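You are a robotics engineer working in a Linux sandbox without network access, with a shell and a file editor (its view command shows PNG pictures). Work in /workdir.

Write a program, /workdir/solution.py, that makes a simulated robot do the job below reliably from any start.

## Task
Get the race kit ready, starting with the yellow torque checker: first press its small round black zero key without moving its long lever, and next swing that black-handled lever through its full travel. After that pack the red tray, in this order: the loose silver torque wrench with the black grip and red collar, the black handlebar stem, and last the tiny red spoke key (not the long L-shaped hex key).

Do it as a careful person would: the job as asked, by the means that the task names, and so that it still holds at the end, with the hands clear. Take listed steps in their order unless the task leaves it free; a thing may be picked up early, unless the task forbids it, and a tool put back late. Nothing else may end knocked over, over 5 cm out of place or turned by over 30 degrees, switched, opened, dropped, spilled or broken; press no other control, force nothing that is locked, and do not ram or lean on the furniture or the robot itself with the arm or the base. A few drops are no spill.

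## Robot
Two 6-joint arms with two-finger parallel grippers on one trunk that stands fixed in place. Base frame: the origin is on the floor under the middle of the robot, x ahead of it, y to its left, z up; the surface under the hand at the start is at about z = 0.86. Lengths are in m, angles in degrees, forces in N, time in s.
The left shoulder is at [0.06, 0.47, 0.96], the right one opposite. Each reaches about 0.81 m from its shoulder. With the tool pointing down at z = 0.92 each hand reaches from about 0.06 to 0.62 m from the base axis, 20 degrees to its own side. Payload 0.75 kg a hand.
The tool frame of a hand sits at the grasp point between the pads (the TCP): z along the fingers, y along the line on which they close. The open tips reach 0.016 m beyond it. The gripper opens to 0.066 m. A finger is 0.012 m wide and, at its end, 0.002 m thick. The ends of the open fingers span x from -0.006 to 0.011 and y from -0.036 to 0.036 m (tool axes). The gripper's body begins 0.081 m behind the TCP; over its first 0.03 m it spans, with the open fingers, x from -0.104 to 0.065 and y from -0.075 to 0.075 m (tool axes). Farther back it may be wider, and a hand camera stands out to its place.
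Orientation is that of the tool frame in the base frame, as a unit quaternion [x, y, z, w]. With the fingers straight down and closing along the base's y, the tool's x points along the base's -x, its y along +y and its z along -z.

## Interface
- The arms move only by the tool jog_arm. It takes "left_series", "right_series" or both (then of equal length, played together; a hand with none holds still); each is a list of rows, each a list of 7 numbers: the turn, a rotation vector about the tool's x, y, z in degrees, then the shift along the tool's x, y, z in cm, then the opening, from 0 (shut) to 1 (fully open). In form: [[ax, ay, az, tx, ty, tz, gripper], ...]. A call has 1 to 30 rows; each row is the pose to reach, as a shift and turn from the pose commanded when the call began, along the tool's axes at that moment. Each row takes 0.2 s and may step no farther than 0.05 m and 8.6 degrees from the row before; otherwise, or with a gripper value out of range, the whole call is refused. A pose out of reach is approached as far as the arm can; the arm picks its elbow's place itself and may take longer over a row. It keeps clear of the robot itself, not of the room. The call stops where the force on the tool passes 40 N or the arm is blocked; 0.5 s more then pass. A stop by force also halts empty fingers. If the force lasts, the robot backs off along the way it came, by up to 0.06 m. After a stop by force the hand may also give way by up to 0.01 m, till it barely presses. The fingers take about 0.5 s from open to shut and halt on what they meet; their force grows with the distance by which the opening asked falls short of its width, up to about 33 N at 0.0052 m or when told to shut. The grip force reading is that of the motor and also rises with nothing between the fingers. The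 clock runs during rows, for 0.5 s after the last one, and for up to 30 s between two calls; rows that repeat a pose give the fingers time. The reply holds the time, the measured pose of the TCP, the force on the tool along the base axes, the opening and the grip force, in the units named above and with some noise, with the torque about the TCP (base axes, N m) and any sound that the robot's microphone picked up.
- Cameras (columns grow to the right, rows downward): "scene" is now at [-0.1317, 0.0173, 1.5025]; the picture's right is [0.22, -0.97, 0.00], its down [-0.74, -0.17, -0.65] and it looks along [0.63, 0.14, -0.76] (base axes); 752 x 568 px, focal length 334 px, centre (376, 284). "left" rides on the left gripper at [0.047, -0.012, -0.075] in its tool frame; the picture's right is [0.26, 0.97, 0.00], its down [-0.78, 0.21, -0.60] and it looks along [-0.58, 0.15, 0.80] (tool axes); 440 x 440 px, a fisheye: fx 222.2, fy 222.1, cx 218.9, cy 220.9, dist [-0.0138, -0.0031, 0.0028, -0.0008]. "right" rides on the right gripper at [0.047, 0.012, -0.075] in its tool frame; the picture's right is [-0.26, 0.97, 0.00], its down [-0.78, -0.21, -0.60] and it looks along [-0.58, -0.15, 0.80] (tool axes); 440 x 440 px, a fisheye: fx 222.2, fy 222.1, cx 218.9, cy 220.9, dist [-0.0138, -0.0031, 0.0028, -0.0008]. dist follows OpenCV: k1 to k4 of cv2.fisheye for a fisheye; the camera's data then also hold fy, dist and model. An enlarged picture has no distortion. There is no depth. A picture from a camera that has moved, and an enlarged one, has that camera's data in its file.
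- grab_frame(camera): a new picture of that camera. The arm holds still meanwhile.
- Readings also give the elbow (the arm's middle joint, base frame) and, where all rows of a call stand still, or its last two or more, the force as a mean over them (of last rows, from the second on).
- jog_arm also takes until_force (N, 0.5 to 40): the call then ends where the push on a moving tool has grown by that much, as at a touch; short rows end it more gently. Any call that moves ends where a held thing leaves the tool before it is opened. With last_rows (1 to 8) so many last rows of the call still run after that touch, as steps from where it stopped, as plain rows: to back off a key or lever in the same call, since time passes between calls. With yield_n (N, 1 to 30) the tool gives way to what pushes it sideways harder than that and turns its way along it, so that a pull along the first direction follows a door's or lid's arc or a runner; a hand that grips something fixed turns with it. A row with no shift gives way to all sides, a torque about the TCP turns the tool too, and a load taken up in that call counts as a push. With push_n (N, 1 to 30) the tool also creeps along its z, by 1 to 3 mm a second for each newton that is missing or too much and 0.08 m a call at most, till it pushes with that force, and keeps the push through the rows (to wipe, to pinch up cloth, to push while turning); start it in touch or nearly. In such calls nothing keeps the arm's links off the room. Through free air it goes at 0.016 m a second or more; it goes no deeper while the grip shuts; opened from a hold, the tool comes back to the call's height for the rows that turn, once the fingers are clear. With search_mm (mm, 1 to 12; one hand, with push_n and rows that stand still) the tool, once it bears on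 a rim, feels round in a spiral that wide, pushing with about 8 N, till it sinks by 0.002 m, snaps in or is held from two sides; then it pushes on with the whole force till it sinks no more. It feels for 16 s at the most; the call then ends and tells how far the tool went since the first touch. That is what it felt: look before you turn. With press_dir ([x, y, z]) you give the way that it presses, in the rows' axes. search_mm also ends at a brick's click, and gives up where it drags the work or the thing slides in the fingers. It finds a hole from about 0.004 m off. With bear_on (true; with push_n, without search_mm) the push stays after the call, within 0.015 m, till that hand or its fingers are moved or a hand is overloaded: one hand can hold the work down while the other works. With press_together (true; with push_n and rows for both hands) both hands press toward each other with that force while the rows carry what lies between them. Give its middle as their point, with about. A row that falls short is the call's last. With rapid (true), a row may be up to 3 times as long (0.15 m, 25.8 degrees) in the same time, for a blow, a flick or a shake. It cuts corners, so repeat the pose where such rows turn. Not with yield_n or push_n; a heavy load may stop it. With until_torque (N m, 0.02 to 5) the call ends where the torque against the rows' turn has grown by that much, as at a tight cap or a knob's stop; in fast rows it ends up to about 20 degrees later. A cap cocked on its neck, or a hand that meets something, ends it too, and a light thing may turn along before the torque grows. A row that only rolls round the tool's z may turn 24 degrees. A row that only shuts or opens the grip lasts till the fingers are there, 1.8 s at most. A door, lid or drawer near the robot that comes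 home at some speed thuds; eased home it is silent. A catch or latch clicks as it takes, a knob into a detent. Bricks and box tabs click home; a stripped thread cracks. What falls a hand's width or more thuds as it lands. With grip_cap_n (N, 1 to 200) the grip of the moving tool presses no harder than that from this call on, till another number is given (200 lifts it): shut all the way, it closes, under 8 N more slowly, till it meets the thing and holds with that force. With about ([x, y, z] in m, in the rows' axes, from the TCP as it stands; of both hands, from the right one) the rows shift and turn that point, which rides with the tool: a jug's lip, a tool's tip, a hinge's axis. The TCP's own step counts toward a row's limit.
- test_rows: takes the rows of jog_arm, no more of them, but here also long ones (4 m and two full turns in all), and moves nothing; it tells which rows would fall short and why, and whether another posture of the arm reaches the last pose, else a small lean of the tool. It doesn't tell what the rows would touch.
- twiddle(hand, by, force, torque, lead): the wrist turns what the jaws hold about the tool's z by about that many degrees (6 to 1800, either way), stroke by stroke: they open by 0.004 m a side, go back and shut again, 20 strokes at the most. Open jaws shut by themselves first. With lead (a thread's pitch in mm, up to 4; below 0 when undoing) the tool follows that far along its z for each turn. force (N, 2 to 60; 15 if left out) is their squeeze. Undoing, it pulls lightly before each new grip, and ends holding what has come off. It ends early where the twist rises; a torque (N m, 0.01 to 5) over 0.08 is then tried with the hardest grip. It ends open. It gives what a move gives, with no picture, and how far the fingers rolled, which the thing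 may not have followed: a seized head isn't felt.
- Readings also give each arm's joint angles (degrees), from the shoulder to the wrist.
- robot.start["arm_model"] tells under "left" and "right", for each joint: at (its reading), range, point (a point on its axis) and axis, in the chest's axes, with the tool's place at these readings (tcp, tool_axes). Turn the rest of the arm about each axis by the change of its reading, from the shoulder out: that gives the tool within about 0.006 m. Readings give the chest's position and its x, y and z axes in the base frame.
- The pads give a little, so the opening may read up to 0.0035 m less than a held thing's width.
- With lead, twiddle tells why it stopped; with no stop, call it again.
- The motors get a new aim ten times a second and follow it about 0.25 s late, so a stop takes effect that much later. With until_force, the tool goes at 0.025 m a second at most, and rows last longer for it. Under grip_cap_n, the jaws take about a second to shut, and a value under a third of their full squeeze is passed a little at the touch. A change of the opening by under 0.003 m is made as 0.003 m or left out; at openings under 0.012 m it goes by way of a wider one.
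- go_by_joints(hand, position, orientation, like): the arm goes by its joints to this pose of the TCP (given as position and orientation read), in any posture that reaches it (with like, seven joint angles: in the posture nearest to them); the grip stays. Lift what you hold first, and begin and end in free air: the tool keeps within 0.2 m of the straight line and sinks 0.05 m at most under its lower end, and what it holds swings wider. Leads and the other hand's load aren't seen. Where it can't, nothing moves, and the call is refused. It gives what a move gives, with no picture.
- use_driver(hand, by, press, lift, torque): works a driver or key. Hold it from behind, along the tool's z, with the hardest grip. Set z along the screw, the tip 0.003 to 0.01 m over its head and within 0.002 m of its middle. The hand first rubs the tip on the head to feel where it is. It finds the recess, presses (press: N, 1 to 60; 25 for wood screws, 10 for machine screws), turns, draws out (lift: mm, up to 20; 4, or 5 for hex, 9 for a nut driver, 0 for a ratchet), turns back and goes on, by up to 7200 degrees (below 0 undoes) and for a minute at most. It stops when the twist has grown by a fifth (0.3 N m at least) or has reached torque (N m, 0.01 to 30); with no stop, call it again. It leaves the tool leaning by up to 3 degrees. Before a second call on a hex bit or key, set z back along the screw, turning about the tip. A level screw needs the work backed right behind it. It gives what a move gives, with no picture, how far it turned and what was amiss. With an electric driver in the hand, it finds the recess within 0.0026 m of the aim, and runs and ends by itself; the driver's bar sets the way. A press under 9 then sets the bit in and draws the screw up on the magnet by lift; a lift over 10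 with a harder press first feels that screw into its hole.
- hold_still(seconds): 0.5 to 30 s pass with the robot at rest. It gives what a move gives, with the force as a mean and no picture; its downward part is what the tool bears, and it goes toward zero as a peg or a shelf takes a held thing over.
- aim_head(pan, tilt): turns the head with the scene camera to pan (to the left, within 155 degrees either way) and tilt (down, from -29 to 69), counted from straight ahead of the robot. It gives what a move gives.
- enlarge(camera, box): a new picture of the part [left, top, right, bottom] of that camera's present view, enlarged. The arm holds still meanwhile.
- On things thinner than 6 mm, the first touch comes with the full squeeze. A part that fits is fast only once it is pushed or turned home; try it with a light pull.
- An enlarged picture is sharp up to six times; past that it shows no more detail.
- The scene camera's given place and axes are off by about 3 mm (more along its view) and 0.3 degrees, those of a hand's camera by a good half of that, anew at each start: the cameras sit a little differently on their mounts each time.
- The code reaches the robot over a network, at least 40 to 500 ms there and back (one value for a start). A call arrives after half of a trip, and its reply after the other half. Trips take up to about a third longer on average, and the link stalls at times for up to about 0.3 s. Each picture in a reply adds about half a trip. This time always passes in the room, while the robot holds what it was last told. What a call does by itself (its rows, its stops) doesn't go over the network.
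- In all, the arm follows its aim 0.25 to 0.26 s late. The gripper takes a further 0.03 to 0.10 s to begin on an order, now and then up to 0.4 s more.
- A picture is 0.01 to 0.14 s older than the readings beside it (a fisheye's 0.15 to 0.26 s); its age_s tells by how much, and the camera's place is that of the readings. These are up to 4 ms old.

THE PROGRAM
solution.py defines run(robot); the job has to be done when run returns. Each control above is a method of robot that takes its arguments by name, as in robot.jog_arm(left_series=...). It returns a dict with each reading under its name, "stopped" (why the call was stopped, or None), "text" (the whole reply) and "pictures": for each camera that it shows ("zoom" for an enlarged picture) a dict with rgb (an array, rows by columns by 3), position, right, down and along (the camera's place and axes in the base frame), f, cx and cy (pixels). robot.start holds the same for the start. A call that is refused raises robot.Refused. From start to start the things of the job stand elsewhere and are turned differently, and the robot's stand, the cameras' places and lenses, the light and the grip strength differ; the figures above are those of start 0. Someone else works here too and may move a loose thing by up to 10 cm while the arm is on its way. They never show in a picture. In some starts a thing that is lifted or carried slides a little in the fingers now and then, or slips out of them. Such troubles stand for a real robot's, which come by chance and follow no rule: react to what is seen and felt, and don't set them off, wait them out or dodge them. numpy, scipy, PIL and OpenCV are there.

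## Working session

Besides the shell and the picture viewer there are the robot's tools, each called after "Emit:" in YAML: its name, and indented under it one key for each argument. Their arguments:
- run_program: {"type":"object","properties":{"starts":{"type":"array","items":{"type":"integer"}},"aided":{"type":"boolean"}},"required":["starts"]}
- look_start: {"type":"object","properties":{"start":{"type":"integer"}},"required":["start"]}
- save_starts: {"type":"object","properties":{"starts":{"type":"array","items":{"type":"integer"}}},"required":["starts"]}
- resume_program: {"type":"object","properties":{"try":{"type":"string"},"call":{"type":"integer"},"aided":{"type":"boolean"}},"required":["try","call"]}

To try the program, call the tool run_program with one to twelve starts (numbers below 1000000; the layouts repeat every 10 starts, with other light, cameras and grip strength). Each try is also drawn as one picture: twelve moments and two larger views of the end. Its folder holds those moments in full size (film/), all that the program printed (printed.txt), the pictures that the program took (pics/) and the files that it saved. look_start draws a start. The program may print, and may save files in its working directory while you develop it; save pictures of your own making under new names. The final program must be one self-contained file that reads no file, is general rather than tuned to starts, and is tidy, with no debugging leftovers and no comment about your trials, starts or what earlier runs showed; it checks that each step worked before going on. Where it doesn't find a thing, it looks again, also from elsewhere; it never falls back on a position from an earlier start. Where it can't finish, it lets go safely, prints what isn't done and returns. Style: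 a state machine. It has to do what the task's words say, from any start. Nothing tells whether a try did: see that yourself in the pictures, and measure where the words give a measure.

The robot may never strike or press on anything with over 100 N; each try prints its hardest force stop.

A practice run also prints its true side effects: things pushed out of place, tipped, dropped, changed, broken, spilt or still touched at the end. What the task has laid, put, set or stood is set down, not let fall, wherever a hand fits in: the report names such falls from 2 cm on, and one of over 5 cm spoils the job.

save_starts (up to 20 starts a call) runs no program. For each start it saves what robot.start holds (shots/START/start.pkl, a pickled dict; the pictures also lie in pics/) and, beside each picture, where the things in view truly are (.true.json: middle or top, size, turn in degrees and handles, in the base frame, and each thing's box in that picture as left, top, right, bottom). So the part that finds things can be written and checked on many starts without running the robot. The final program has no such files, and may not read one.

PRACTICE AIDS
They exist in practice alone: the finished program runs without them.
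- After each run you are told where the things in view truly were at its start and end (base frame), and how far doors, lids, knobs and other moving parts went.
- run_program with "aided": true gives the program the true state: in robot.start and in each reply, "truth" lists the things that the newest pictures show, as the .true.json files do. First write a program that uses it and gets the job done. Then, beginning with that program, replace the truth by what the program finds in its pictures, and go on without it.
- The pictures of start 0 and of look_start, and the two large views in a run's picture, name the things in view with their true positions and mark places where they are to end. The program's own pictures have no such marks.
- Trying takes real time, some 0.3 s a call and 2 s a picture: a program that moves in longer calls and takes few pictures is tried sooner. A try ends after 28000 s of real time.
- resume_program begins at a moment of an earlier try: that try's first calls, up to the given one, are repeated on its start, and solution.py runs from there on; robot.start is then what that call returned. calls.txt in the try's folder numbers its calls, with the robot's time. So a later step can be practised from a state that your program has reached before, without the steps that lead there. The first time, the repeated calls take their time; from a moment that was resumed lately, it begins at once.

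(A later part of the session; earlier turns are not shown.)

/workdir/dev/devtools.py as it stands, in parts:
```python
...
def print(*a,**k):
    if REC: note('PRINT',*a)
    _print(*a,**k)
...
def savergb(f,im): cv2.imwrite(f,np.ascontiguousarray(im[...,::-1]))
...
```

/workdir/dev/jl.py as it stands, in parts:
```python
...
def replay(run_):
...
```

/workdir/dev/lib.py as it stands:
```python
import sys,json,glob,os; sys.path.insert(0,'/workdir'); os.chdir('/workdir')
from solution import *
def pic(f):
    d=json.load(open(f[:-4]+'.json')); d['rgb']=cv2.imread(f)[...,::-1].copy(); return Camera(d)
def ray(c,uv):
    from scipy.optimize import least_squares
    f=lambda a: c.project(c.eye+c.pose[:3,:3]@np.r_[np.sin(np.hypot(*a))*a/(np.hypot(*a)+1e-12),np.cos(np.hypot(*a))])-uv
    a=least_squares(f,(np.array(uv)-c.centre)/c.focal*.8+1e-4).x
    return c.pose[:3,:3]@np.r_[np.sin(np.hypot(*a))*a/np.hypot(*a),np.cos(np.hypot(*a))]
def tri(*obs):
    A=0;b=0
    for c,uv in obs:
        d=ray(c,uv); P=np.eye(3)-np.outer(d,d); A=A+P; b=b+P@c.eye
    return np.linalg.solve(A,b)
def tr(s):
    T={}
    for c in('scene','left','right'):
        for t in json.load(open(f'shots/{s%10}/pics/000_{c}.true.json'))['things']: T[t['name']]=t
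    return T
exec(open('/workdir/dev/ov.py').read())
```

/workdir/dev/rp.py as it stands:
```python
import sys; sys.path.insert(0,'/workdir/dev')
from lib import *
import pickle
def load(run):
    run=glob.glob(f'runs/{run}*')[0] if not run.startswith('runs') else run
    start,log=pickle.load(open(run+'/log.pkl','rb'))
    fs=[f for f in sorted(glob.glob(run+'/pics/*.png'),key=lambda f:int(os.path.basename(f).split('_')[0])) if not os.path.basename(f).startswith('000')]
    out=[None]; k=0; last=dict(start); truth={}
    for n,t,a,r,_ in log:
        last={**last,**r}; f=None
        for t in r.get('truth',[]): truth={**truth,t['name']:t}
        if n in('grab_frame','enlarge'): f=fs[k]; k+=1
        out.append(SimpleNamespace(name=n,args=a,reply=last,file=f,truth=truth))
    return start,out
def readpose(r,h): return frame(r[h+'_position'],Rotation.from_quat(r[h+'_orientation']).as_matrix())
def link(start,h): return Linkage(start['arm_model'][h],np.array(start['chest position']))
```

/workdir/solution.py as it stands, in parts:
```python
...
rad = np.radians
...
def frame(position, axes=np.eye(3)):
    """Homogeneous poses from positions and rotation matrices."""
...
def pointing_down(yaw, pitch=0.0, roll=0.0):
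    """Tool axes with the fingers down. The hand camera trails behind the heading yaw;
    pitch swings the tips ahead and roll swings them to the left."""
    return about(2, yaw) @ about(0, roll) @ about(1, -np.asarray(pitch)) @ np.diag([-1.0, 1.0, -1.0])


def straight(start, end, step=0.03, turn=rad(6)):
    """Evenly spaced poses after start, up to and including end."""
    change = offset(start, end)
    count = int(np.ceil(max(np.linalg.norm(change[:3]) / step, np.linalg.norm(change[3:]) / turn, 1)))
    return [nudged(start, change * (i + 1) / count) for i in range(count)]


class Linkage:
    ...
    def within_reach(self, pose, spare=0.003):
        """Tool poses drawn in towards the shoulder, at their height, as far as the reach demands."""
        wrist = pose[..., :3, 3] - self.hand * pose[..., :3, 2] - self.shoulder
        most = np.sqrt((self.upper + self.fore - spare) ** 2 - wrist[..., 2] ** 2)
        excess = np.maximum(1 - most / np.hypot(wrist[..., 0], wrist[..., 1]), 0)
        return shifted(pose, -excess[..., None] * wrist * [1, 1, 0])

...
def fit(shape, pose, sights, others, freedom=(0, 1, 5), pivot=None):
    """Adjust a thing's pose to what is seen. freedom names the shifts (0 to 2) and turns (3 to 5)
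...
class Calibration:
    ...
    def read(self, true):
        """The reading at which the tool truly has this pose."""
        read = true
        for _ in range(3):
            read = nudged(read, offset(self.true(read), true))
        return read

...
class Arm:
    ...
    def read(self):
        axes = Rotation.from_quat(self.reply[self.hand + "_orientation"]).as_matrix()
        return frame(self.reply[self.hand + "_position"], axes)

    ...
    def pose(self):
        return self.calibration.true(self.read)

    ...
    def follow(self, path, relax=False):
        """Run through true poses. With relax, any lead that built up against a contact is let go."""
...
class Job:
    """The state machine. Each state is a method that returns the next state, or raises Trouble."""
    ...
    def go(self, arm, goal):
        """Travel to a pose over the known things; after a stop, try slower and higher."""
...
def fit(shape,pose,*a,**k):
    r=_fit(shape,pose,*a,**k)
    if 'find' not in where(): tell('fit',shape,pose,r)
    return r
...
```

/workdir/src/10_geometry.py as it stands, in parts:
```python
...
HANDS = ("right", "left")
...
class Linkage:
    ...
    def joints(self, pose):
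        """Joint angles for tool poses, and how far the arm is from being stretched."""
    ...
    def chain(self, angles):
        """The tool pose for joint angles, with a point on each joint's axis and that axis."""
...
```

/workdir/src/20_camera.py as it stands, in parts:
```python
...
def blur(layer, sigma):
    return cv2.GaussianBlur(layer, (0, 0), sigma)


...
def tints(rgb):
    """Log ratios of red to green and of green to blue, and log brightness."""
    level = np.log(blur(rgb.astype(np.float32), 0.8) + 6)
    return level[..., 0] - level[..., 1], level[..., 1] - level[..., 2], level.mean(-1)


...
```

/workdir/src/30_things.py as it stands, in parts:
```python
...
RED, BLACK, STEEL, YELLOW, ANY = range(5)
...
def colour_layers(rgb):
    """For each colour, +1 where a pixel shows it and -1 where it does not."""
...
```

```bash
cd /workdir && cat > dev/f1.py <<'E'
from rp import *
import glob
for run in sorted(glob.glob('runs/00[6-9]*')):
    try: start,log=load(run)
    except Exception as e: print(run,e); continue
    for h in HANDS:
        L=link(start,h); T=[]; stops=[]; ok=[]
        for i,c in enumerate(log):
            if c is None or c.name!='jog_arm' or h+'_series' not in c.args: continue
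            r=c.reply; p=readpose(r,h); q,s=L.joints(p); _,pts,ax=L.chain(q)
            F=np.array(r[h+'_ft_force']); M=np.array(r[h+'_moment'])
            tau=(np.cross(ax,p[:3,3]-pts)@F+ax@M)
            T.append(np.r_[tau,s])
            (stops if r['stopped'] else ok).append(s*1e3)
        T=np.array(T)
        if len(T)<10: continue
        print(run[5:],h,len(T),'tau p5',np.percentile(T[:,:6],5,axis=0).round(2).tolist(),'p95',np.percentile(T[:,:6],95,axis=0).round(2).tolist(),'stops',np.round(stops[:6]).tolist(),'min ok',np.sort(ok)[:4].round().tolist())
E
cd dev && python3 f1.py
```

```text
006_start17 right 118 tau p5 [-0.66, -3.6, -6.05, -0.27, -5.76, -0.04] p95 [0.43, 4.63, 6.45, 0.23, 5.46, 0.04] stops [] min ok [1.0, 1.0, 1.0, 1.0]
006_start17 left 86 tau p5 [-0.68, -2.36, -4.9, -0.3, -5.48, -0.06] p95 [0.47, 3.48, 5.79, 0.24, 5.26, 0.04] stops [] min ok [2.0, 2.0, 2.0, 2.0]
006_start23 right 118 tau p5 [-0.61, -3.08, -5.68, -0.27, -5.88, -0.05] p95 [0.49, 4.26, 5.91, 0.23, 5.44, 0.04] stops [] min ok [0.0, 0.0, 1.0, 1.0]
006_start23 left 86 tau p5 [-0.53, -2.49, -3.55, -0.28, -3.93, -0.04] p95 [0.44, 3.21, 5.16, 0.22, 4.2, 0.06] stops [] min ok [2.0, 2.0, 2.0, 2.0]
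006_start4 right 118 tau p5 [-0.53, -2.77, -5.44, -0.26, -5.49, -0.04] p95 [0.43, 3.85, 4.58, 0.17, 4.08, 0.05] stops [] min ok [1.0, 1.0, 2.0, 2.0]
006_start4 left 86 tau p5 [-0.47, -2.97, -4.54, -0.26, -4.55, -0.05] p95 [0.52, 4.0, 5.8, 0.25, 5.16, 0.04] stops [] min ok [1.0, 1.0, 1.0, 2.0]
007_start2 right 54 tau p5 [-8.01, -5.13, -6.87, -2.26, -3.29, -0.62] p95 [0.85, 2.1, 4.87, 0.35, 3.04, 0.06] stops [] min ok [43.0, 43.0, 56.0, 62.0]
007_start4 right 50 tau p5 [-7.37, -4.9, -6.68, -1.88, -2.58, -0.83] p95 [0.86, 1.87, 4.58, 0.22, 2.77, 0.06] stops [179.0] min ok [76.0, 79.0, 90.0, 98.0]
008_start4 right 79 tau p5 [-5.7, -5.32, -5.89, -1.36, -2.42, -0.49] p95 [0.66, 3.29, 4.29, 0.25, 2.99, 0.07] stops [254.0] min ok [10.0, 12.0, 14.0, 14.0]
008_start4 left 70 tau p5 [-0.64, -11.35, -7.18, -0.69, -3.4, -0.31] p95 [1.36, 4.12, 6.97, 0.48, 5.83, 0.13] stops [369.0] min ok [11.0, 12.0, 15.0, 19.0]
009_start20 right 80 tau p5 [-5.85, -5.24, -7.29, -1.77, -3.59, -0.45] p95 [0.77, 2.71, 5.32, 0.37, 3.76, 0.04] stops [] min ok [66.0, 78.0, 80.0, 88.0]
009_start20 left 112 tau p5 [-1.29, -3.8, -6.1, -0.53, -5.62, -0.08] p95 [1.9, 3.49, 6.47, 0.5, 5.47, 0.06] stops [] min ok [4.0, 8.0, 10.0, 13.0]
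009_start21 right 47 tau p5 [-7.4, -3.77, -5.74, -1.86, -2.92, -0.66] p95 [0.79, 2.05, 3.9, 0.35, 3.16, 0.05] stops [] min ok [71.0, 81.0, 82.0, 91.0]
009_start21 left 336 tau p5 [-1.23, -2.34, -4.81, -0.31, -3.71, -0.06] p95 [0.87, 5.85, 7.14, 0.41, 5.14, 0.08] stops [19.0, 24.0, 28.0, 29.0, 29.0, 30.0] min ok [7.0, 7.0, 15.0, 17.0]
009_start22 right 98 tau p5 [-5.91, -3.89, -6.69, -1.58, -3.31, -0.64] p95 [0.62, 3.48, 5.13, 0.36, 3.14, 0.06] stops [173.0] min ok [31.0, 46.0, 54.0, 61.0]
009_start22 left 168 tau p5 [-2.22, -3.18, -5.03, -0.53, -3.9, -0.06] p95 [1.34, 2.82, 5.94, 0.45, 5.29, 0.07] stops [] min ok [3.0, 4.0, 7.0, 9.0]
009_start25 right 107 tau p5 [-5.16, -3.81, -5.9, -1.37, -2.69, -0.55] p95 [0.79, 3.59, 4.94, 0.35, 2.91, 0.08] stops [] min ok [42.0, 46.0, 50.0, 51.0]
009_start25 left 66 tau p5 [-0.51, -3.57, -5.06, -0.47, -2.54, -0.05] p95 [0.91, 3.11, 6.79, 0.37, 4.88, 0.09] stops [] min ok [25.0, 35.0, 37.0, 38.0]
```

```bash
cd /workdir && grep -n "PLAN\|PRINT\|STOP" runs/009_start22/log.txt | cut -c1-220 | head -40
```

```text
85:#81 PLAN wrench right relay cost 5.3 tilt0 roll0 open 46 spare 190/162 -> 105/82 room 45 goal [325. -60.] 90 tcp [-2. 0. 19.]
104:#100 t140 grasp/move r n7 pos [333.6 -178.7 934.1] err [0.1 0.2 -20.4] lag [-1.5 -3.6 -30.3] F [0.2 0. 0.4] gap 0.0 spare 173 STOP stopped in row 6 (right hand): the held thing left the tool; the commanded pose is no
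105:PRINT grasp: the wrench is not in the fingers
119:#107 PLAN wrench right relay cost 5.4 tilt0 roll0 open 46 spare 195/167 -> 102/79 room 45 goal [325. -60.] 90 tcp [2. 0. 19.]
170:#151 PLAN wrench left tray cost 2.6 tilt16 roll0 open 46 spare 49/29 -> 125/101 room 45 goal [412. 250.] -3 tcp [1. -0. 23.]
223:#196 PLAN stem left tray cost 21.8 tilt34 roll32 open 43 spare 13/34 -> 122/97 room 3 goal [461. 185.] -15 tcp [13. 0. 32.]
228:PRINT grasp: the stem is not where it was
242:#209 PLAN stem left tray cost 26.5 tilt34 roll-32 open 43 spare 10/31 -> 118/93 room 2 goal [461. 185.] -15 tcp [17. 0. 33.]
259:PRINT grasp: the fingers do not get round the stem
273:#232 PLAN stem left tray cost 22.3 tilt34 roll32 open 43 spare 12/33 -> 122/97 room 4 goal [461. 185.] -15 tcp [13. 0. 32.]
278:PRINT grasp: the stem is not where it was
292:#245 PLAN stem left tray cost 22.5 tilt34 roll-32 open 43 spare 8/30 -> 118/93 room 4 goal [461. 185.] -15 tcp [17. 0. 33.]
309:PRINT grasp: the fingers do not get round the stem
323:#268 PLAN stem left tray cost 26.0 tilt34 roll32 open 43 spare 12/15 -> 122/97 room 5 goal [461. 185.] -15 tcp [13. 0. 32.]
328:PRINT grasp: the stem is not where it was
342:#281 PLAN stem left tray cost 26.2 tilt34 roll-32 open 43 spare 9/30 -> 118/93 room 5 goal [461. 185.] -15 tcp [17. 0. 33.]
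360:PRINT grasp: the fingers do not get round the stem
374:#305 PLAN stem left tray cost 25.5 tilt36 roll36 open 43 spare 9/26 -> 97/72 room 4 goal [461. 186.] -180 tcp [15. -0. 33.]
379:PRINT grasp: the stem is not where it was
393:#318 PLAN stem left tray cost 25.5 tilt36 roll-36 open 43 spare 7/24 -> 100/74 room 4 goal [461. 186.] -180 tcp [19. 0. 33.]
413:PRINT grasp: the stem is not in the fingers
427:#344 PLAN stem left tray cost 29.2 tilt34 roll32 open 43 spare 9/30 -> 122/97 room 5 goal [461. 185.] -15 tcp [13. 0. 32.]
432:PRINT grasp: the stem is not where it was
446:#357 PLAN stem left tray cost 33.2 tilt34 roll32 open 43 spare 9/30 -> 122/97 room 5 goal [461. 185.] -15 tcp [13. 0. 32.]
451:PRINT grasp: the stem is not where it was
465:#370 PLAN stem left tray cost 35.1 tilt32 roll-28 open 43 spare 10/32 -> 132/107 room 2 goal [461. 185.] -15 tcp [17. 0. 31.]
481:PRINT grasp: the fingers do not get round the stem
486:PRINT Not done: pack the stem; pack the spoke key
```

```bash
cd /workdir && sed -n 98,118p runs/009_start22/log.txt | cut -c1-260; sed -n 223,260p runs/009_start22/log.txt | cut -c1-260; cat runs/009_start22/printed.txt | tail -5; grep -n "^100\|^ *100" runs/009_start22/calls.txt | cut -c1-300
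```

```text
#94 t133 grasp/descend/move r n1 pos [333.8 -180.2 896.] err [0.3 -1.3 -0.8] lag [0.5 0.8 6.2] F [2.6 2.7 6.1] gap 45.5 spare 187 {'lever': 0.1}
#95 t134 grasp/descend/move r n1 pos [333.1 -178.8 887.3] err [-0.4 0.1 1.3] lag [2.1 -0.6 7.5] F [2. 2.2 6.9] gap 45.5 spare 190 {'lever': 0.1}
#96 t135 grasp/descend/move r n1 pos [334.2 -178.9 883.8] err [0.7 0. -0.5] lag [0.9 1.2 7.] F [-0.1 1.4 5.6] gap 45.5 spare 190 {'lever': 0.1}
#97 t136 grasp/descend/move r n1 pos [333.4 -179.1 879.1] err [-0.1 -0.2 -1.7] lag [0.9 1.1 5.3] F [-4.4 -3.2 2.2] gap 45.5 spare 190 {'lever': 0.1}
#98 t136 grasp/ease r n1 pos [334.2 -179.7 878.4] lag [-0.2 -2.3 -2.5] F [1.2 0. -0.8] gap 45.5 spare 191 {'lever': 0.1}
#99 t138 grasp/grip r n4 pos [334.3 -179.5 878.5] lag [-0.1 -2.1 -2.4] F [3.4 2.4 0.1] gap 15.4 spare 190 {'lever': 0.1}
#100 t140 grasp/move r n7 pos [333.6 -178.7 934.1] err [0.1 0.2 -20.4] lag [-1.5 -3.6 -30.3] F [0.2 0. 0.4] gap 0.0 spare 173 STOP stopped in row 6 (right hand): the held thing left the tool; the commanded pose is now the measured one {'lever': 0.1}
PRINT grasp: the wrench is not in the fingers
#101 t141 recover/let_go/ease r n1 pos [331.9 -180.5 934.6] lag [-1.6 -1.9 -6.6] F [-4.9 -5.1 -7.1] gap 0.0 spare 173 {'lever': 0.1}
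#102 t143 recover/let_go/grip r n4 pos [332.5 -180.6 935.4] lag [-1. -1.9 -5.7] F [-1.4 -2.7 -4.5] gap 9.9 spare 172 {'lever': 0.1}
#103 t145 recover/let_go r n7 pos [331.6 -180.5 1023.2] err [-0.9 -0.2 2.7] lag [-0.2 -1.2 -12.4] F [0.3 0. -7.5] gap 9.9 spare 130 {'lever': 0.1}
#104 t149 survey/park/go r n18 pos [219.6 -500.7 1118.3] err [-0.4 -0.7 -1.7] lag [1.8 -1. -1.] F [8.6 0.3 6.9] gap 9.9 spare 216 {'lever': 0.1}
#107 find checker [590.4 -39.7 860.] yaw -0.0 tilt 0.0 q0.78 v1.00 
#107 find red tray [412.4 201.5 860.] yaw 0.2 tilt 0.0 q0.98 v1.00 truth err [2.4 1.5 0.] yaw 0.0 tilt 0
#107 find wrench [333.5 -185.6 860.] yaw -82.7 tilt 0.0 q0.87 v1.00 truth err [3.5 -0.6 -3.5] yaw -83.0 tilt 0
#107 fit wrench [333.5 -185.2 860.3] yaw -82.5 tilt 0.0 q0.87 v1.00 moved [0. 0.3 0.] [0. 0. 0.2] truth err [3.5 -0.2 -3.2] yaw -83.0 tilt 0
#107 find stem [590.9 58.9 860.] yaw 0.8 tilt 0.0 q0.84 v1.00 truth err [4.7 -0.1 0.] yaw 0.0 tilt 0
#107 fit stem [590.7 58.9 860.] yaw 0.8 tilt 0.0 q0.84 v1.00 moved [-0.2 0. 0.] [0. 0. 0.] truth err [4.5 -0.1 0.] yaw 0.0 tilt 0
#107 find spoke key [521.4 -168.5 860.] yaw 0.0 tilt 0.0 q1.00 v1.00 truth err [3.4 0.5 0.] yaw -57.0 tilt 0
#107 fit spoke key [521.4 -168.5 860.] yaw 0.0 tilt 0.0 q1.00 v1.00 moved [0. 0. 0.] [0. 0. 0.] truth err [3.4 0.5 0.] yaw -57.0 tilt 0
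#107 slit spoke key [521.2 -168.7 860.] yaw 126.0 tilt 0.0 q0.96 v1.00 truth err [3.2 0.3 0.] yaw -57.0 tilt 0
#196 PLAN stem left tray cost 21.8 tilt34 roll32 open 43 spare 13/34 -> 122/97 room 3 goal [461. 185.] -15 tcp [13. 0. 32.]
#197 t264 approach/grip l n4 pos [217.8 499.9 1121.3] lag [2.8 2.3 0.1] F [4.5 1.8 4.] gap 43.2 spare 215 {'lever': 0.1}
#199 t272 approach/go l n31 pos [585.3 112.9 971.] err [0.5 0.9 6.1] lag [-0.1 5.1 -2.7] F [-20.2 11.9 -3.4] gap 43.2 spare 31 {'lever': 0.1}
#201 look matched shift [1.6 -0.5 0.1] [0.1 0.2 -0.1]
#201 fit stem [593. 68.1 860.] yaw -8.6 tilt 0.0 q0.84 v0.85 moved [2.1 9.1 0.] [0. 0. -9.4] truth err [6.8 9.3 0.] yaw 0.0 tilt 0
PRINT grasp: the stem is not where it was
#202 t274 recover/let_go/ease l n1 pos [587.9 111.7 972.9] lag [0.8 2.1 -8.5] F [-4.1 2.4 -1.] gap 43.2 spare 31 {'lever': 0.1}
#203 t276 recover/let_go/grip l n4 pos [588. 111.7 972.8] lag [0.9 2.1 -8.6] F [8.6 -4.7 4.5] gap 53.4 spare 31 {'lever': 0.1}
#204 t278 recover/let_go l n7 pos [585.4 122.7 1053.5] err [2.3 -1.4 -0.5] lag [-0.3 0.7 -2.5] F [-26.3 11.8 -9.6] gap 53.4 spare 10 {'lever': 0.1}
#206 t286 survey/park/go l n31 pos [217.8 499.7 1113.7] err [-2.2 -0.3 -6.3] lag [3.5 1.1 -0.2] F [7.8 2.6 6.8] gap 53.4 spare 223 {'lever': 0.1}
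#209 find checker [590.4 -39.7 860.] yaw -0.0 tilt 0.0 q0.78 v1.00 
#209 find red tray [412.6 200.7 860.] yaw 0.3 tilt 0.0 q0.92 v1.00 truth err [2.6 0.7 0.] yaw 0.0 tilt 0
#209 find wrench [417.2 251.5 860.] yaw -2.9 tilt 0.0 q0.73 v0.95 truth err [7.2 3.5 -7.5] yaw -3.0 tilt 0
#209 fit wrench [414.6 250. 864.] yaw -2.8 tilt 0.0 q0.72 v0.95 moved [-2.6 -1.5 0.] [0. 0. 0.1] truth err [4.6 2. -3.5] yaw -3.0 tilt 0
#209 find stem [591.1 58.9 860.] yaw 0.8 tilt 0.0 q0.83 v1.00 truth err [4.9 -0.1 0.] yaw 0.0 tilt 0
#209 fit stem [590.6 58.9 860.] yaw 0.8 tilt 0.0 q0.83 v1.00 moved [-0.5 0. 0.] [0. 0. 0.] truth err [4.4 -0.1 0.] yaw 0.0 tilt 0
#209 find spoke key [521.4 -168.5 860.] yaw 0.0 tilt 0.0 q1.00 v1.00 truth err [3.4 0.5 0.] yaw -57.0 tilt 0
#209 fit spoke key [521.4 -168.5 860.] yaw 0.0 tilt 0.0 q1.00 v1.00 moved [0. 0. 0.] [0. 0. 0.] truth err [3.4 0.5 0.] yaw -57.0 tilt 0
#209 slit spoke key [521.2 -168.7 860.] yaw 126.0 tilt 0.0 q0.96 v1.00 truth err [3.2 0.3 0.] yaw -57.0 tilt 0
#209 PLAN stem left tray cost 26.5 tilt34 roll-32 open 43 spare 10/31 -> 118/93 room 2 goal [461. 185.] -15 tcp [17. 0. 33.]
#210 t291 approach/grip l n4 pos [216.2 500.1 1112.7] lag [1.9 1.5 -1.2] F [4.4 1.5 1.1] gap 43.2 spare 224 {'lever': 0.1}
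#211 t296 approach/go l n20 pos [588.1 113.7 972.4] err [-0.3 1.4 6.7] lag [-1.7 4.7 -3.4] F [-21.4 12.2 -4.8] gap 43.2 spare 33 {'lever': 0.1}
#213 look NO MATCH shift [0. 0. 0.] [0. 0. 0.]
#213 fit stem [592.9 66.2 860.] yaw -5.8 tilt 0.0 q0.85 v0.92 moved [2.2 7.4 0.] [0. 0. -6.7] truth err [6.6 7.4 0.] yaw 0.0 tilt 0
#214 t298 grasp/descend/move l n1 pos [592.2 116.7 959.5] err [0.1 0.7 -3.5] lag [-0.8 0.4 -21.6] F [21.5 -11.6 2.7] gap 43.2 spare 37 {'lever': 0.1}
#215 t299 grasp/descend/move l n2 pos [594.6 108.5 952.1] err [-0.9 0.9 2.6] lag [-1.6 5.8 -4.2] F [-20.1 11.5 -1.4] gap 43.2 spare 38 {'lever': 0.1}
#216 t300 grasp/descend/move l n1 pos [596.8 102.9 941.7] err [-0.7 -0.1 -0.4] lag [-2.1 5.7 -4.8] F [-20.5 11.7 -1.] gap 43.2 spare 36 {'lever': 0.1}
#217 t300 grasp/descend/move l n2 pos [602.1 94.5 933.9] err [1.9 -2. 2.3] lag [-0.1 3.6 -2.7] F [-24.1 13.7 -3.7] gap 43.2 spare 30 {'lever': 0.1}
#218 t301 grasp/descend/move l n1 pos [600.5 95.2 926.8] err [-0.6 0.8 -1.3] lag [1.4 3.2 0.8] F [2.6 -1.2 5.3] gap 43.2 spare 30 {'lever': 0.1}
#220 look NO MATCH shift [0. 0. 0.] [0. 0. 0.]
#220 fit stem [592.9 66.7 860.] yaw -4.9 tilt 0.0 q0.91 v0.86 moved [2.3 7.8 0.] [0. 0. -5.8] truth err [6.7 7.8 0.] yaw 0.0 tilt 0
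#221 t303 grasp/descend/move l n2 pos [604. 87.6 917.2] err [-0.2 -0.1 1.] lag [-1. 4.4 -4.] F [-21.2 12.9 0.2] gap 43.2 spare 27 {'lever': 0.1}
#222 t304 grasp/descend/move l n1 pos [606.8 82.6 907.2] err [0.3 0.5 -0.] lag [-0.5 4.8 -4.3] F [-22.3 14.2 0.1] gap 43.2 spare 24 {'lever': 0.1}
#223 t305 grasp/descend/move l n2 pos [611.9 75.4 900.3] err [2.8 -0.5 3.1] lag [2.4 4.2 -1.3] F [-24.7 15.5 -0.4] gap 43.2 spare 19 {'lever': 0.1}
#224 t306 grasp/descend/move l n1 pos [611. 76.2 899.8] err [1.8 0.6 3.2] lag [5.4 4.3 -4.7] F [20.8 -11.2 6.4] gap 43.8 spare 22 {'lever': 0.1}
#225 t307 grasp/descend/move l n1 pos [609.6 76. 900.1] err [0.4 0.4 3.2] lag [4.7 5.2 7.3] F [-23.1 15.1 3.3] gap 43.5 spare 20 {'lever': 0.1}
PRINT grasp: the fingers do not get round the stem
#226 t308 recover/let_go/ease l n1 pos [609.9 75.4 903.] lag [-1.2 1.9 -10.7] F [-20.9 11.5 -2.8] gap 43.2 spare 19 {'lever': 0.1}
grasp: the stem is not in the fingers
grasp: the stem is not where it was
grasp: the stem is not where it was
grasp: the fingers do not get round the stem
Not done: pack the stem; pack the spoke key
100:100 140.2 s jog_arm
```

View /workdir/runs/009_start22/film.png

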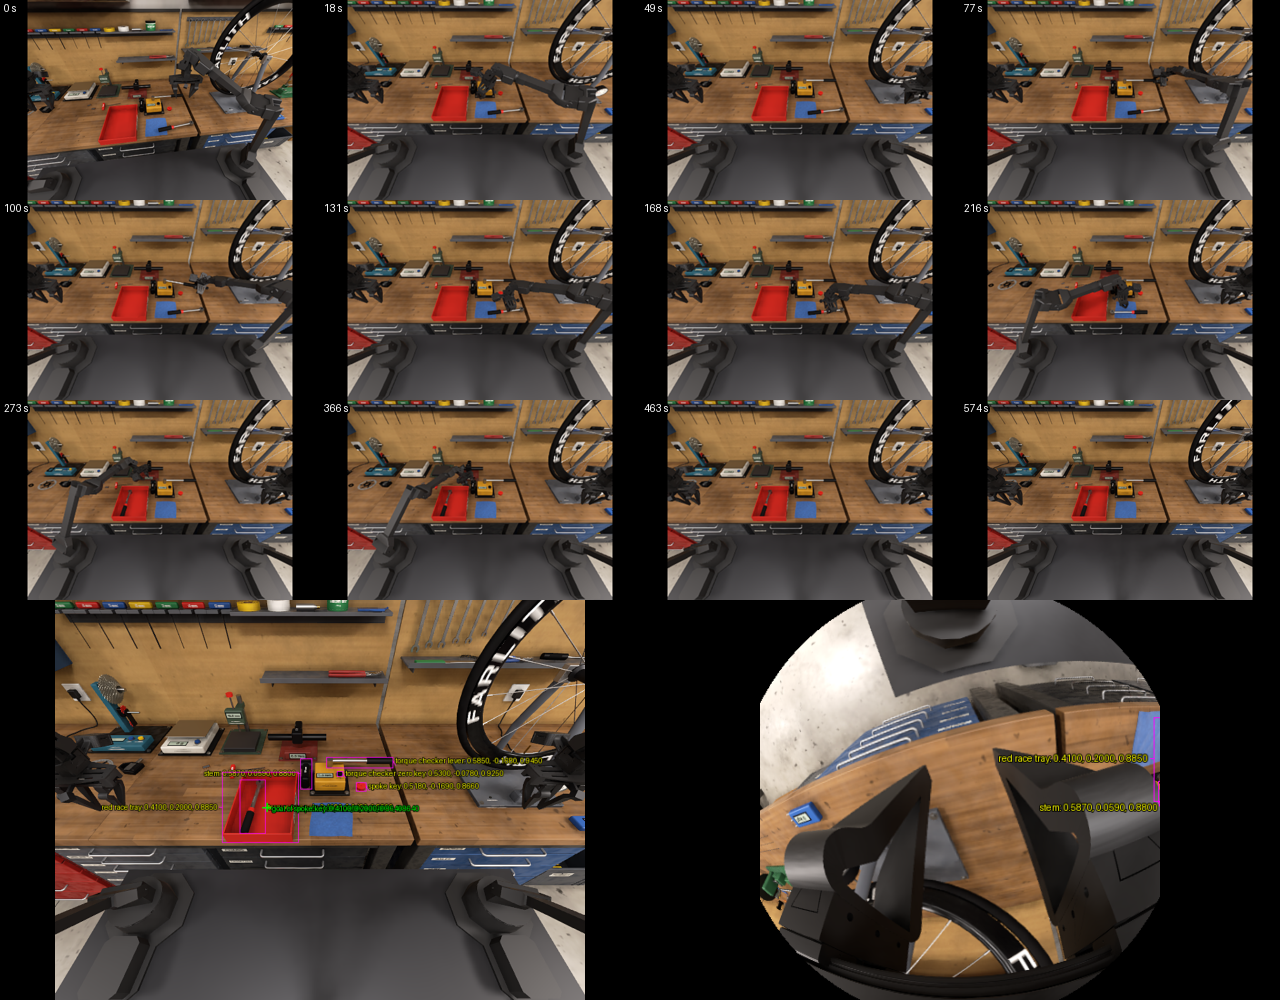

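```bash
cd /workdir && cat dev/ov.py; cat > dev/v1.py <<'E'
from rp import *
start,log=load('009_start22')
for k in (201,213,220): print(k,log[k].file)
ims=[cv2.resize(cv2.imread(log[k].file),None,fx=1.5,fy=1.5,interpolation=cv2.INTER_CUBIC) for k in (201,220)]
z=cv2.imread(log[207].file); print(z.shape)
cv2.imwrite('/tmp/a.png',np.hstack(ims)); cv2.imwrite('/tmp/b.png',z)
E
cd dev && python3 v1.py
```

```text
def overlay(cam,things,rgb=None,sc=1):
    im=cv2.resize(cam.rgb if rgb is None else rgb,None,fx=sc,fy=sc,interpolation=cv2.INTER_CUBIC)
    for shape,pose in things:
        for part in shape.parts:
            P=apply(pose,part.corners); r=P-cam.eye; f=(r[:,:2]/-np.minimum(r[:,2:],-.005)).astype(np.float32); h=cv2.convexHull(f,returnPoints=False)[:,0]
            Q=np.vstack([np.linspace(P[a],P[b],8) for a,b in zip(h,np.roll(h,-1))])
            if ((Q-cam.eye)@cam.pose[:3,2]).min()<=0 and cam.fisheye is None: continue
            cv2.polylines(im,[np.round(((np.clip(cam.project(Q),-5000,5000)+.5)*sc-.5)*16).astype(np.int32)],True,(0,255,0),1,cv2.LINE_AA,4)
    return im
def savergb(f,im): cv2.imwrite(f,np.ascontiguousarray(im[...,::-1]))
201 runs/009_start22/pics/233_left.png
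213 runs/009_start22/pics/246_left.png
220 runs/009_start22/pics/253_left.png
(568, 752, 3)
```

View /tmp/a.png

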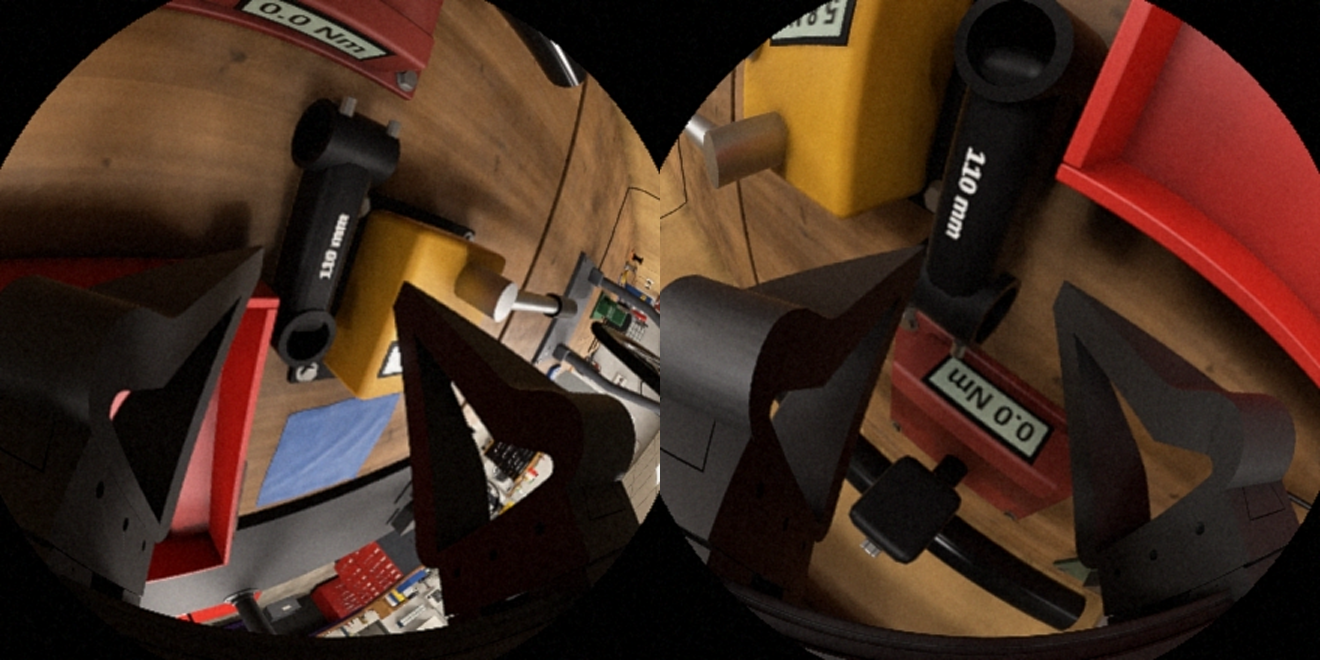

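View /tmp/b.png

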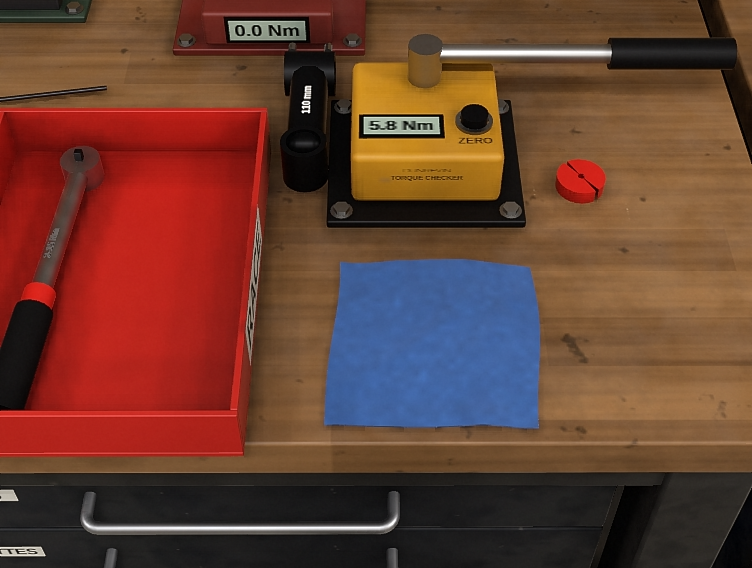

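```bash
cd /workdir
cat > dev/e4.py <<'E'


def _run(robot):
    job=Job(robot); arm=job.arms[0 if False else 1]; L=arm.linkage
    d=np.array([np.cos(rad(-45)),np.sin(rad(-45)),0])
    def at(s):
        p=frame(L.shoulder*[1,1,0]+d*0.9+[0,0,1.02],pointing_down(rad(-45),rad(35)))
        return L.within_reach(p,s)
    def to(s,step):
        cur=arm.pose
        return arm.follow(straight(cur,at(s),step))
    job.go(arm,at(0.08))
    out=[]
    for s in (60,45,35,30,25,20,16,12,8,5):
        ok=to(s/1e3,0.003); sp=L.joints(arm.read)[1]; out.append('%.0f:%.0f%s'%(sp*1e3,np.linalg.norm(arm.force),'' if ok else 'S'))
    print('out',*out); out=[]
    for s in (8,12,16,20,25,30,35,45,60):
        ok=to(s/1e3,0.003); sp=L.joints(arm.read)[1]; out.append('%.0f:%.0f%s'%(sp*1e3,np.linalg.norm(arm.force),'' if ok else 'S'))
    print('in',*out)
    for step in (0.006,0.012,0.024):
        out=[]
        for s in (10,15,20,25,32):
            to(0.05,0.003); to(s/1e3,0.003); sp=L.joints(arm.read)[1]
            ok=to(0.08,step); out.append('%.0f%s'%(sp*1e3,'' if ok else 'S'))
        print(step,*out)
E
cat src/*.py dev/devtools.py dev/e4.py > solution.py
```

```text
(no output)
```

Emit:
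run_program:
  starts: [21,22]
  aided: true

```text
start 21: the program ran to its end; ended at 146 s after 65 calls; force stops 0; side effects: none; picture: runs/010_start21/film.png
truly, at the start (base frame, m): torque checker zero key middle [0.48, -0.078, 0.925], slid to -0.0 (shut 0.0, open 0.004); torque checker lever middle [0.535, -0.168, 0.945], turned to 0.0 degrees (shut 0.0, open 30.0); torque wrench middle [0.327, -0.153, 0.876], turned 102.0 degrees; race tray top [0.36, 0.2, 0.864], turned 0.0 degrees; stem middle [0.535, 0.059, 0.88], turned 0.0 degrees; spoke key middle [0.405, -0.187, 0.866], turned 45.0 degrees; microfibre cloth middle [0.308, -0.043, 0.861], its own corners [[0.235, 0.036, 0.861], [0.231, -0.111, 0.863], [0.378, -0.119, 0.861], [0.382, 0.028, 0.863]], 100% lying open; brake pad middle [0.55, 0.46, 0.862], turned -90.0 degrees; red race tray middle [0.36, 0.2, 0.885], turned 0.0 degrees; hex key middle [0.571, 0.315, 0.869], turned -80.0 degrees; brake pad middle [0.6, 0.51, 0.862], turned -60.0 degrees
truly, at the end (base frame, m): torque checker zero key middle [0.48, -0.078, 0.925], slid to -0.0 (shut 0.0, open 0.004); torque checker lever middle [0.535, -0.168, 0.945], turned to 0.0 degrees (shut 0.0, open 30.0); torque wrench middle [0.327, -0.153, 0.876], turned 102.0 degrees; race tray top [0.36, 0.2, 0.864], turned 0.0 degrees; stem middle [0.535, 0.059, 0.88], turned 0.0 degrees; spoke key middle [0.405, -0.187, 0.866], turned 45.0 degrees; red race tray middle [0.36, 0.2, 0.885], turned 0.0 degrees; microfibre cloth middle [0.308, -0.043, 0.861], its own corners [[0.235, 0.036, 0.861], [0.231, -0.111, 0.863], [0.378, -0.119, 0.861], [0.382, 0.028, 0.863]], 100% lying open; chains drawer middle [0.46, 0.11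, 0.674], slid to 0.0 (shut 0.0, open 0.47); hex key middle [0.571, 0.315, 0.869], turned -80.0 degrees; brake pad middle [0.55, 0.46, 0.862], turned -90.0 degrees; cassettes drawer middle [0.46, 0.11, 0.574], slid to 0.0 (shut 0.0, open 0.47)
truly, parts that move: torque checker zero key slides from 0 (shut) to 4 (open) mm: -0 at the start, -0 to -0 on the way, -0 at the end; torque checker lever turns from 0 (shut) to 30 (open) degrees: 0 at the start, 0 to 0 on the way, 0 at the end; chains drawer slides from 0 (shut) to 470 (open) mm: 0 at the start, 0 to 0 on the way, 0 at the end; thickness gauge plunger slides from 0 (shut) to 45 (open) mm: -0 at the start, -0 to -0 on the way, -0 at the end; cassettes drawer slides from 0 (shut) to 470 (open) mm: 0 at the start, 0 to 0 on the way, 0 at the end
out 59:16 46:25 34:26 29:28 24:29 20:29 16:31 13:32 8:31 4:29
in 7:36 12:37 16:37 22:36 24:34 31:33 34:32 46:29 61:26
0.006 9 16 21 24 32
0.012 10 15 19 25 33
0.024 11 15 18 24 32

start 22: the program ran to its end; ended at 143 s after 65 calls; force stops 0; side effects: none; picture: runs/010_start22/film.png
truly, at the start (base frame, m): torque checker zero key middle [0.53, -0.078, 0.925], slid to -0.0 (shut 0.0, open 0.004); torque checker lever middle [0.585, -0.168, 0.945], turned to 0.0 degrees (shut 0.0, open 30.0); torque wrench middle [0.332, -0.183, 0.876], turned -83.0 degrees; race tray top [0.41, 0.2, 0.864], turned 0.0 degrees; stem middle [0.585, 0.059, 0.88], turned 0.0 degrees; spoke key middle [0.518, -0.169, 0.866], turned -57.0 degrees; microfibre cloth middle [0.358, -0.043, 0.861], its own corners [[0.285, 0.036, 0.861], [0.281, -0.111, 0.863], [0.428, -0.119, 0.861], [0.432, 0.028, 0.863]], 100% lying open; red race tray middle [0.41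, 0.2, 0.885], turned 0.0 degrees; brake pad middle [0.6, 0.46, 0.862], turned -90.0 degrees; hex key middle [0.621, 0.315, 0.869], turned -80.0 degrees
truly, at the end (base frame, m): torque checker zero key middle [0.53, -0.078, 0.925], slid to -0.0 (shut 0.0, open 0.004); torque checker lever middle [0.585, -0.168, 0.945], turned to 0.0 degrees (shut 0.0, open 30.0); torque wrench middle [0.332, -0.183, 0.876], turned -83.0 degrees; race tray top [0.41, 0.2, 0.864], turned 0.0 degrees; stem middle [0.585, 0.059, 0.88], turned 0.0 degrees; spoke key middle [0.518, -0.169, 0.866], turned -57.0 degrees; red race tray middle [0.41, 0.2, 0.885], turned 0.0 degrees; microfibre cloth middle [0.358, -0.043, 0.861], its own corners [[0.285, 0.036, 0.861], [0.281, -0.111, 0.863], [0.428, -0.119, 0.861], [0.432, 0.028, 0.863]], 100% lying open; chains drawer middle [0.51, 0.11, 0.674], slid to 0.0 (shut 0.0, open 0.47); hex key middle [0.621, 0.315, 0.869], turned -80.0 degrees; cassettes drawer middle [0.51, 0.11, 0.574], slid to 0.0 (shut 0.0, open 0.47); brake pad middle [0.6, 0.46, 0.862], turned -90.0 degrees
truly, parts that move: torque checker zero key slides from 0 (shut) to 4 (open) mm: -0 at the start, -0 to -0 on the way, -0 at the end; torque checker lever turns from 0 (shut) to 30 (open) degrees: 0 at the start, 0 to 0 on the way, 0 at the end; chains drawer slides from 0 (shut) to 470 (open) mm: 0 at the start, 0 to 0 on the way, 0 at the end; cassettes drawer slides from 0 (shut) to 470 (open) mm: 0 at the start, 0 to 0 on the way, 0 at the end
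out 61:21 45:24 36:27 29:29 24:28 21:29 15:31 12:31 8:31 5:31
in 7:37 12:29 17:7 20:35 25:31 31:32 35:30 46:29 60:26
0.006 8 16 19 27 33
0.012 10 13 21 25 31
0.024 11 14 20 26 32
```

```bash
cd /workdir
cat > dev/v2.py <<'E'
from rp import *
import re
ims=[]
for run in ('009_start22','009_start20','009_start25','008_start4'):
    start,log=load(run)
    ks=[int(m.group(1)) for l in open(f'runs/{run}/log.txt') if (m:=re.match(r'#(\d+) fit stem.*moved',l)) and log[int(m.group(1))].name=='grab_frame']
    print(run,ks)
    for k in ks[:3 if '22' in run else 1]:
        rgb=cv2.imread(log[k].file)[...,::-1]
        w,y,l=tints(rgb)
        f=blur(rgb.astype(np.float32),1.2)
        a=np.clip((rgb/255.)**0.45*255*1.2,0,255).astype(np.uint8)
        b=np.clip((w+y)*255/0.8,0,255).astype(np.uint8)
        c=((colour_layers(rgb)[...,BLACK]+1)*127).astype(np.uint8)
        ims.append(np.vstack([a[:300],np.dstack([b]*3)[:300],np.dstack([c]*3)[:300]])[:,50:390])
savergb('/tmp/a.png',np.hstack(ims[:5]))
E
cd dev && python3 v2.py
```

```text
009_start22 [201, 213, 220, 237, 249, 256, 273, 285, 293, 310, 322, 329, 349, 362, 374, 381]
009_start20 [175, 183, 194, 201]
009_start25 [169, 175]
008_start4 [146, 150, 153]
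```

View /tmp/a.png

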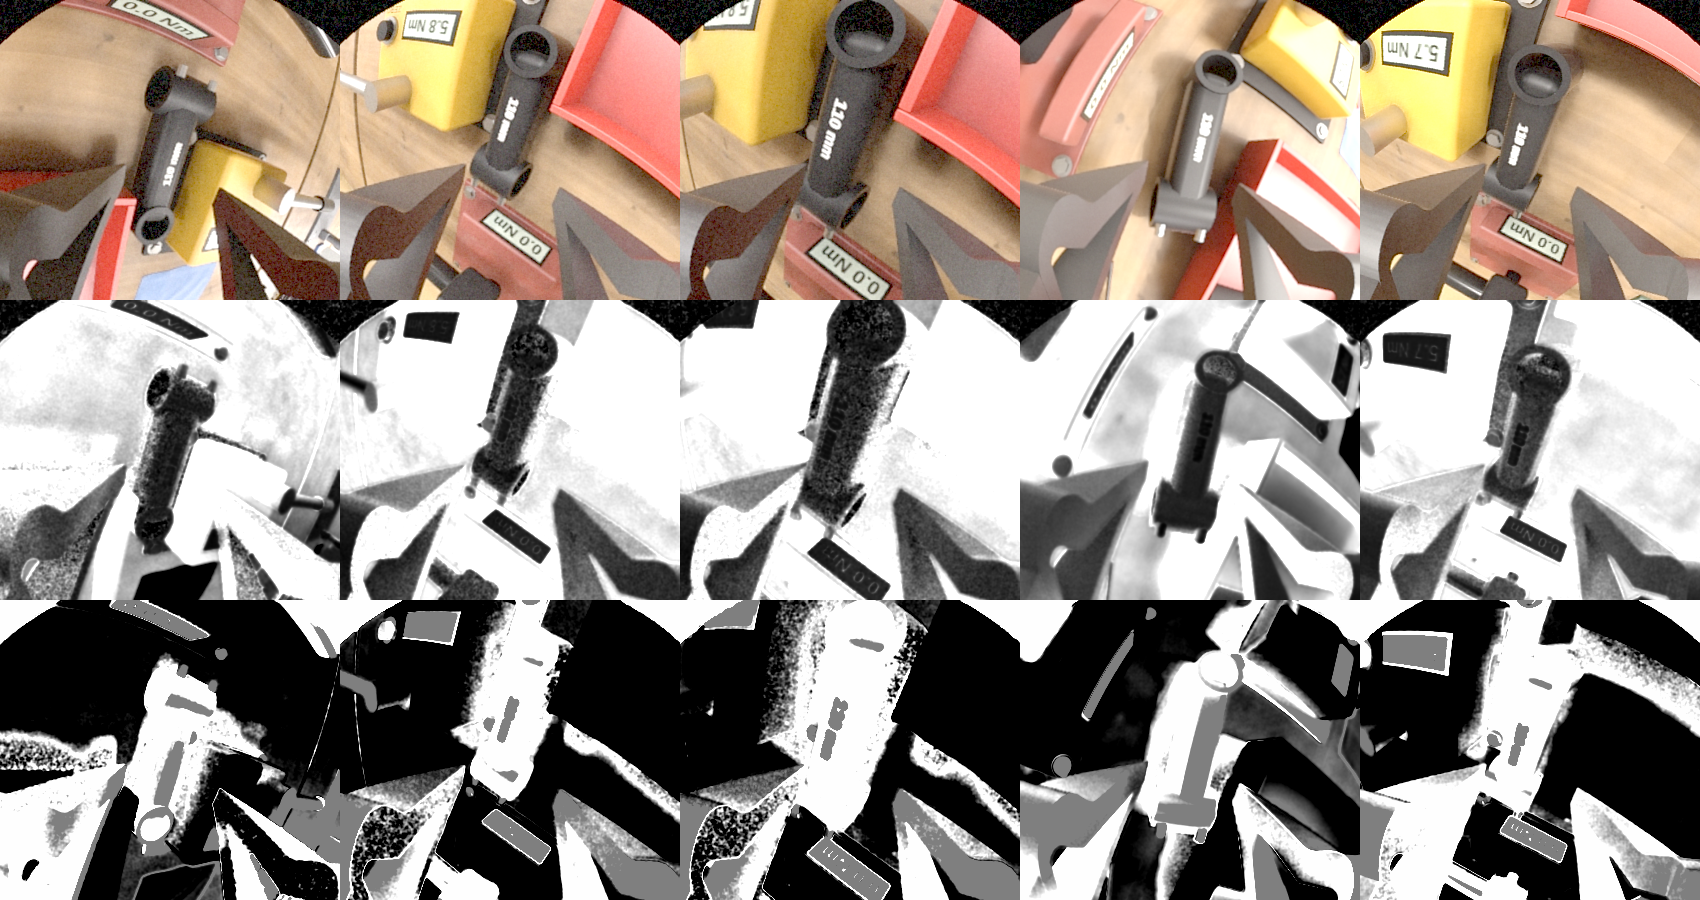

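```bash
cd /workdir && df -h . | tail -1; cat > dev/replay.py <<'E'
"""python3 dev/replay.py RUN: replays a run's own solution offline, dumps every fit call to runs/RUN/fits.pkl"""
import sys,os,glob,pickle,cv2,tempfile,io,contextlib,numpy as np
run=os.path.abspath(glob.glob(f'/workdir/runs/{sys.argv[1]}*')[0])
start,log=pickle.load(open(run+'/log.pkl','rb'))
fs=[f for f in sorted(glob.glob(run+'/pics/*.png'),key=lambda f:int(os.path.basename(f).split('_')[0])) if not os.path.basename(f).startswith('000')]
class Fake:
    class Refused(Exception): pass
    def __init__(s): s.start=start; s.k=0; s.p=0
    def __getattr__(s,n):
        def f(**k):
            name,_,_,r,_=log[s.k]; s.k+=1; assert name==n,(s.k,name,n)
            if n in('grab_frame','enlarge'):
                for p in r['pictures'].values(): p['rgb']=cv2.imread(fs[s.p])[...,::-1].copy(); p['file']=fs[s.p]
                s.p+=1
            return r
        return f
G={'__name__':'sol'}; exec(open(run+'/solution.py').read(),G)
os.chdir(tempfile.mkdtemp())
init=G['Camera'].__init__
def _wi(c,p): init(c,p); c.file=p.get('file')
G['Camera'].__init__=_wi
out=[]; fit=G['fit']
key=lambda sh: next((k for k in('CHECKER_AT_REST','CHECKER','LEVER','TRAY','WRENCH','STEM','SPOKE_KEY') if G[k] is sh),None)
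def _wfit(shape,pose,sights,others,*a):
    r=fit(shape,pose,sights,others,*a); w=G['where'](1)
    if 'find' not in w:
        out.append(dict(where=w,k=len(G['REC'].log),shape=key(shape),pose=pose.copy(),args=a,result=tuple(r),truth=dict(G['REC'].truth),others=[(key(s),p.copy()) for s,p in others],
            sights=[dict(cams=[(c.file,c.pose.copy()) for c in s.cameras],free=np.packbits(s.free[0]>0),way=[([p.corners for p in sh.parts],po) for sh,po in s.in_the_way]) for s in sights]))
    return r
G['fit']=_wfit
with contextlib.redirect_stdout(io.StringIO()) as o: G['run'](Fake())
pickle.dump(out,open(run+'/fits.pkl','wb')); print(run,len(out),o.getvalue()[-200:])
E
time (python3 dev/replay.py 009_start22 & python3 dev/replay.py 009_start20; python3 dev/replay.py 009_start25; wait)
```

```text
/dev/vda        252G  2.0G   80G   3% /
/workdir/runs/009_start20 50 grasp: the stem is not where it was
The race kit is ready.

/workdir/runs/009_start22 78 
grasp: the stem is not in the fingers
grasp: the stem is not where it was
grasp: the stem is not where it was
grasp: the fingers do not get round the stem
Not done: pack the stem; pack the spoke key

/workdir/runs/009_start25 44 The race kit is ready.

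real	1m55.129s
user	3m19.429s
sys	0m8.252s
```

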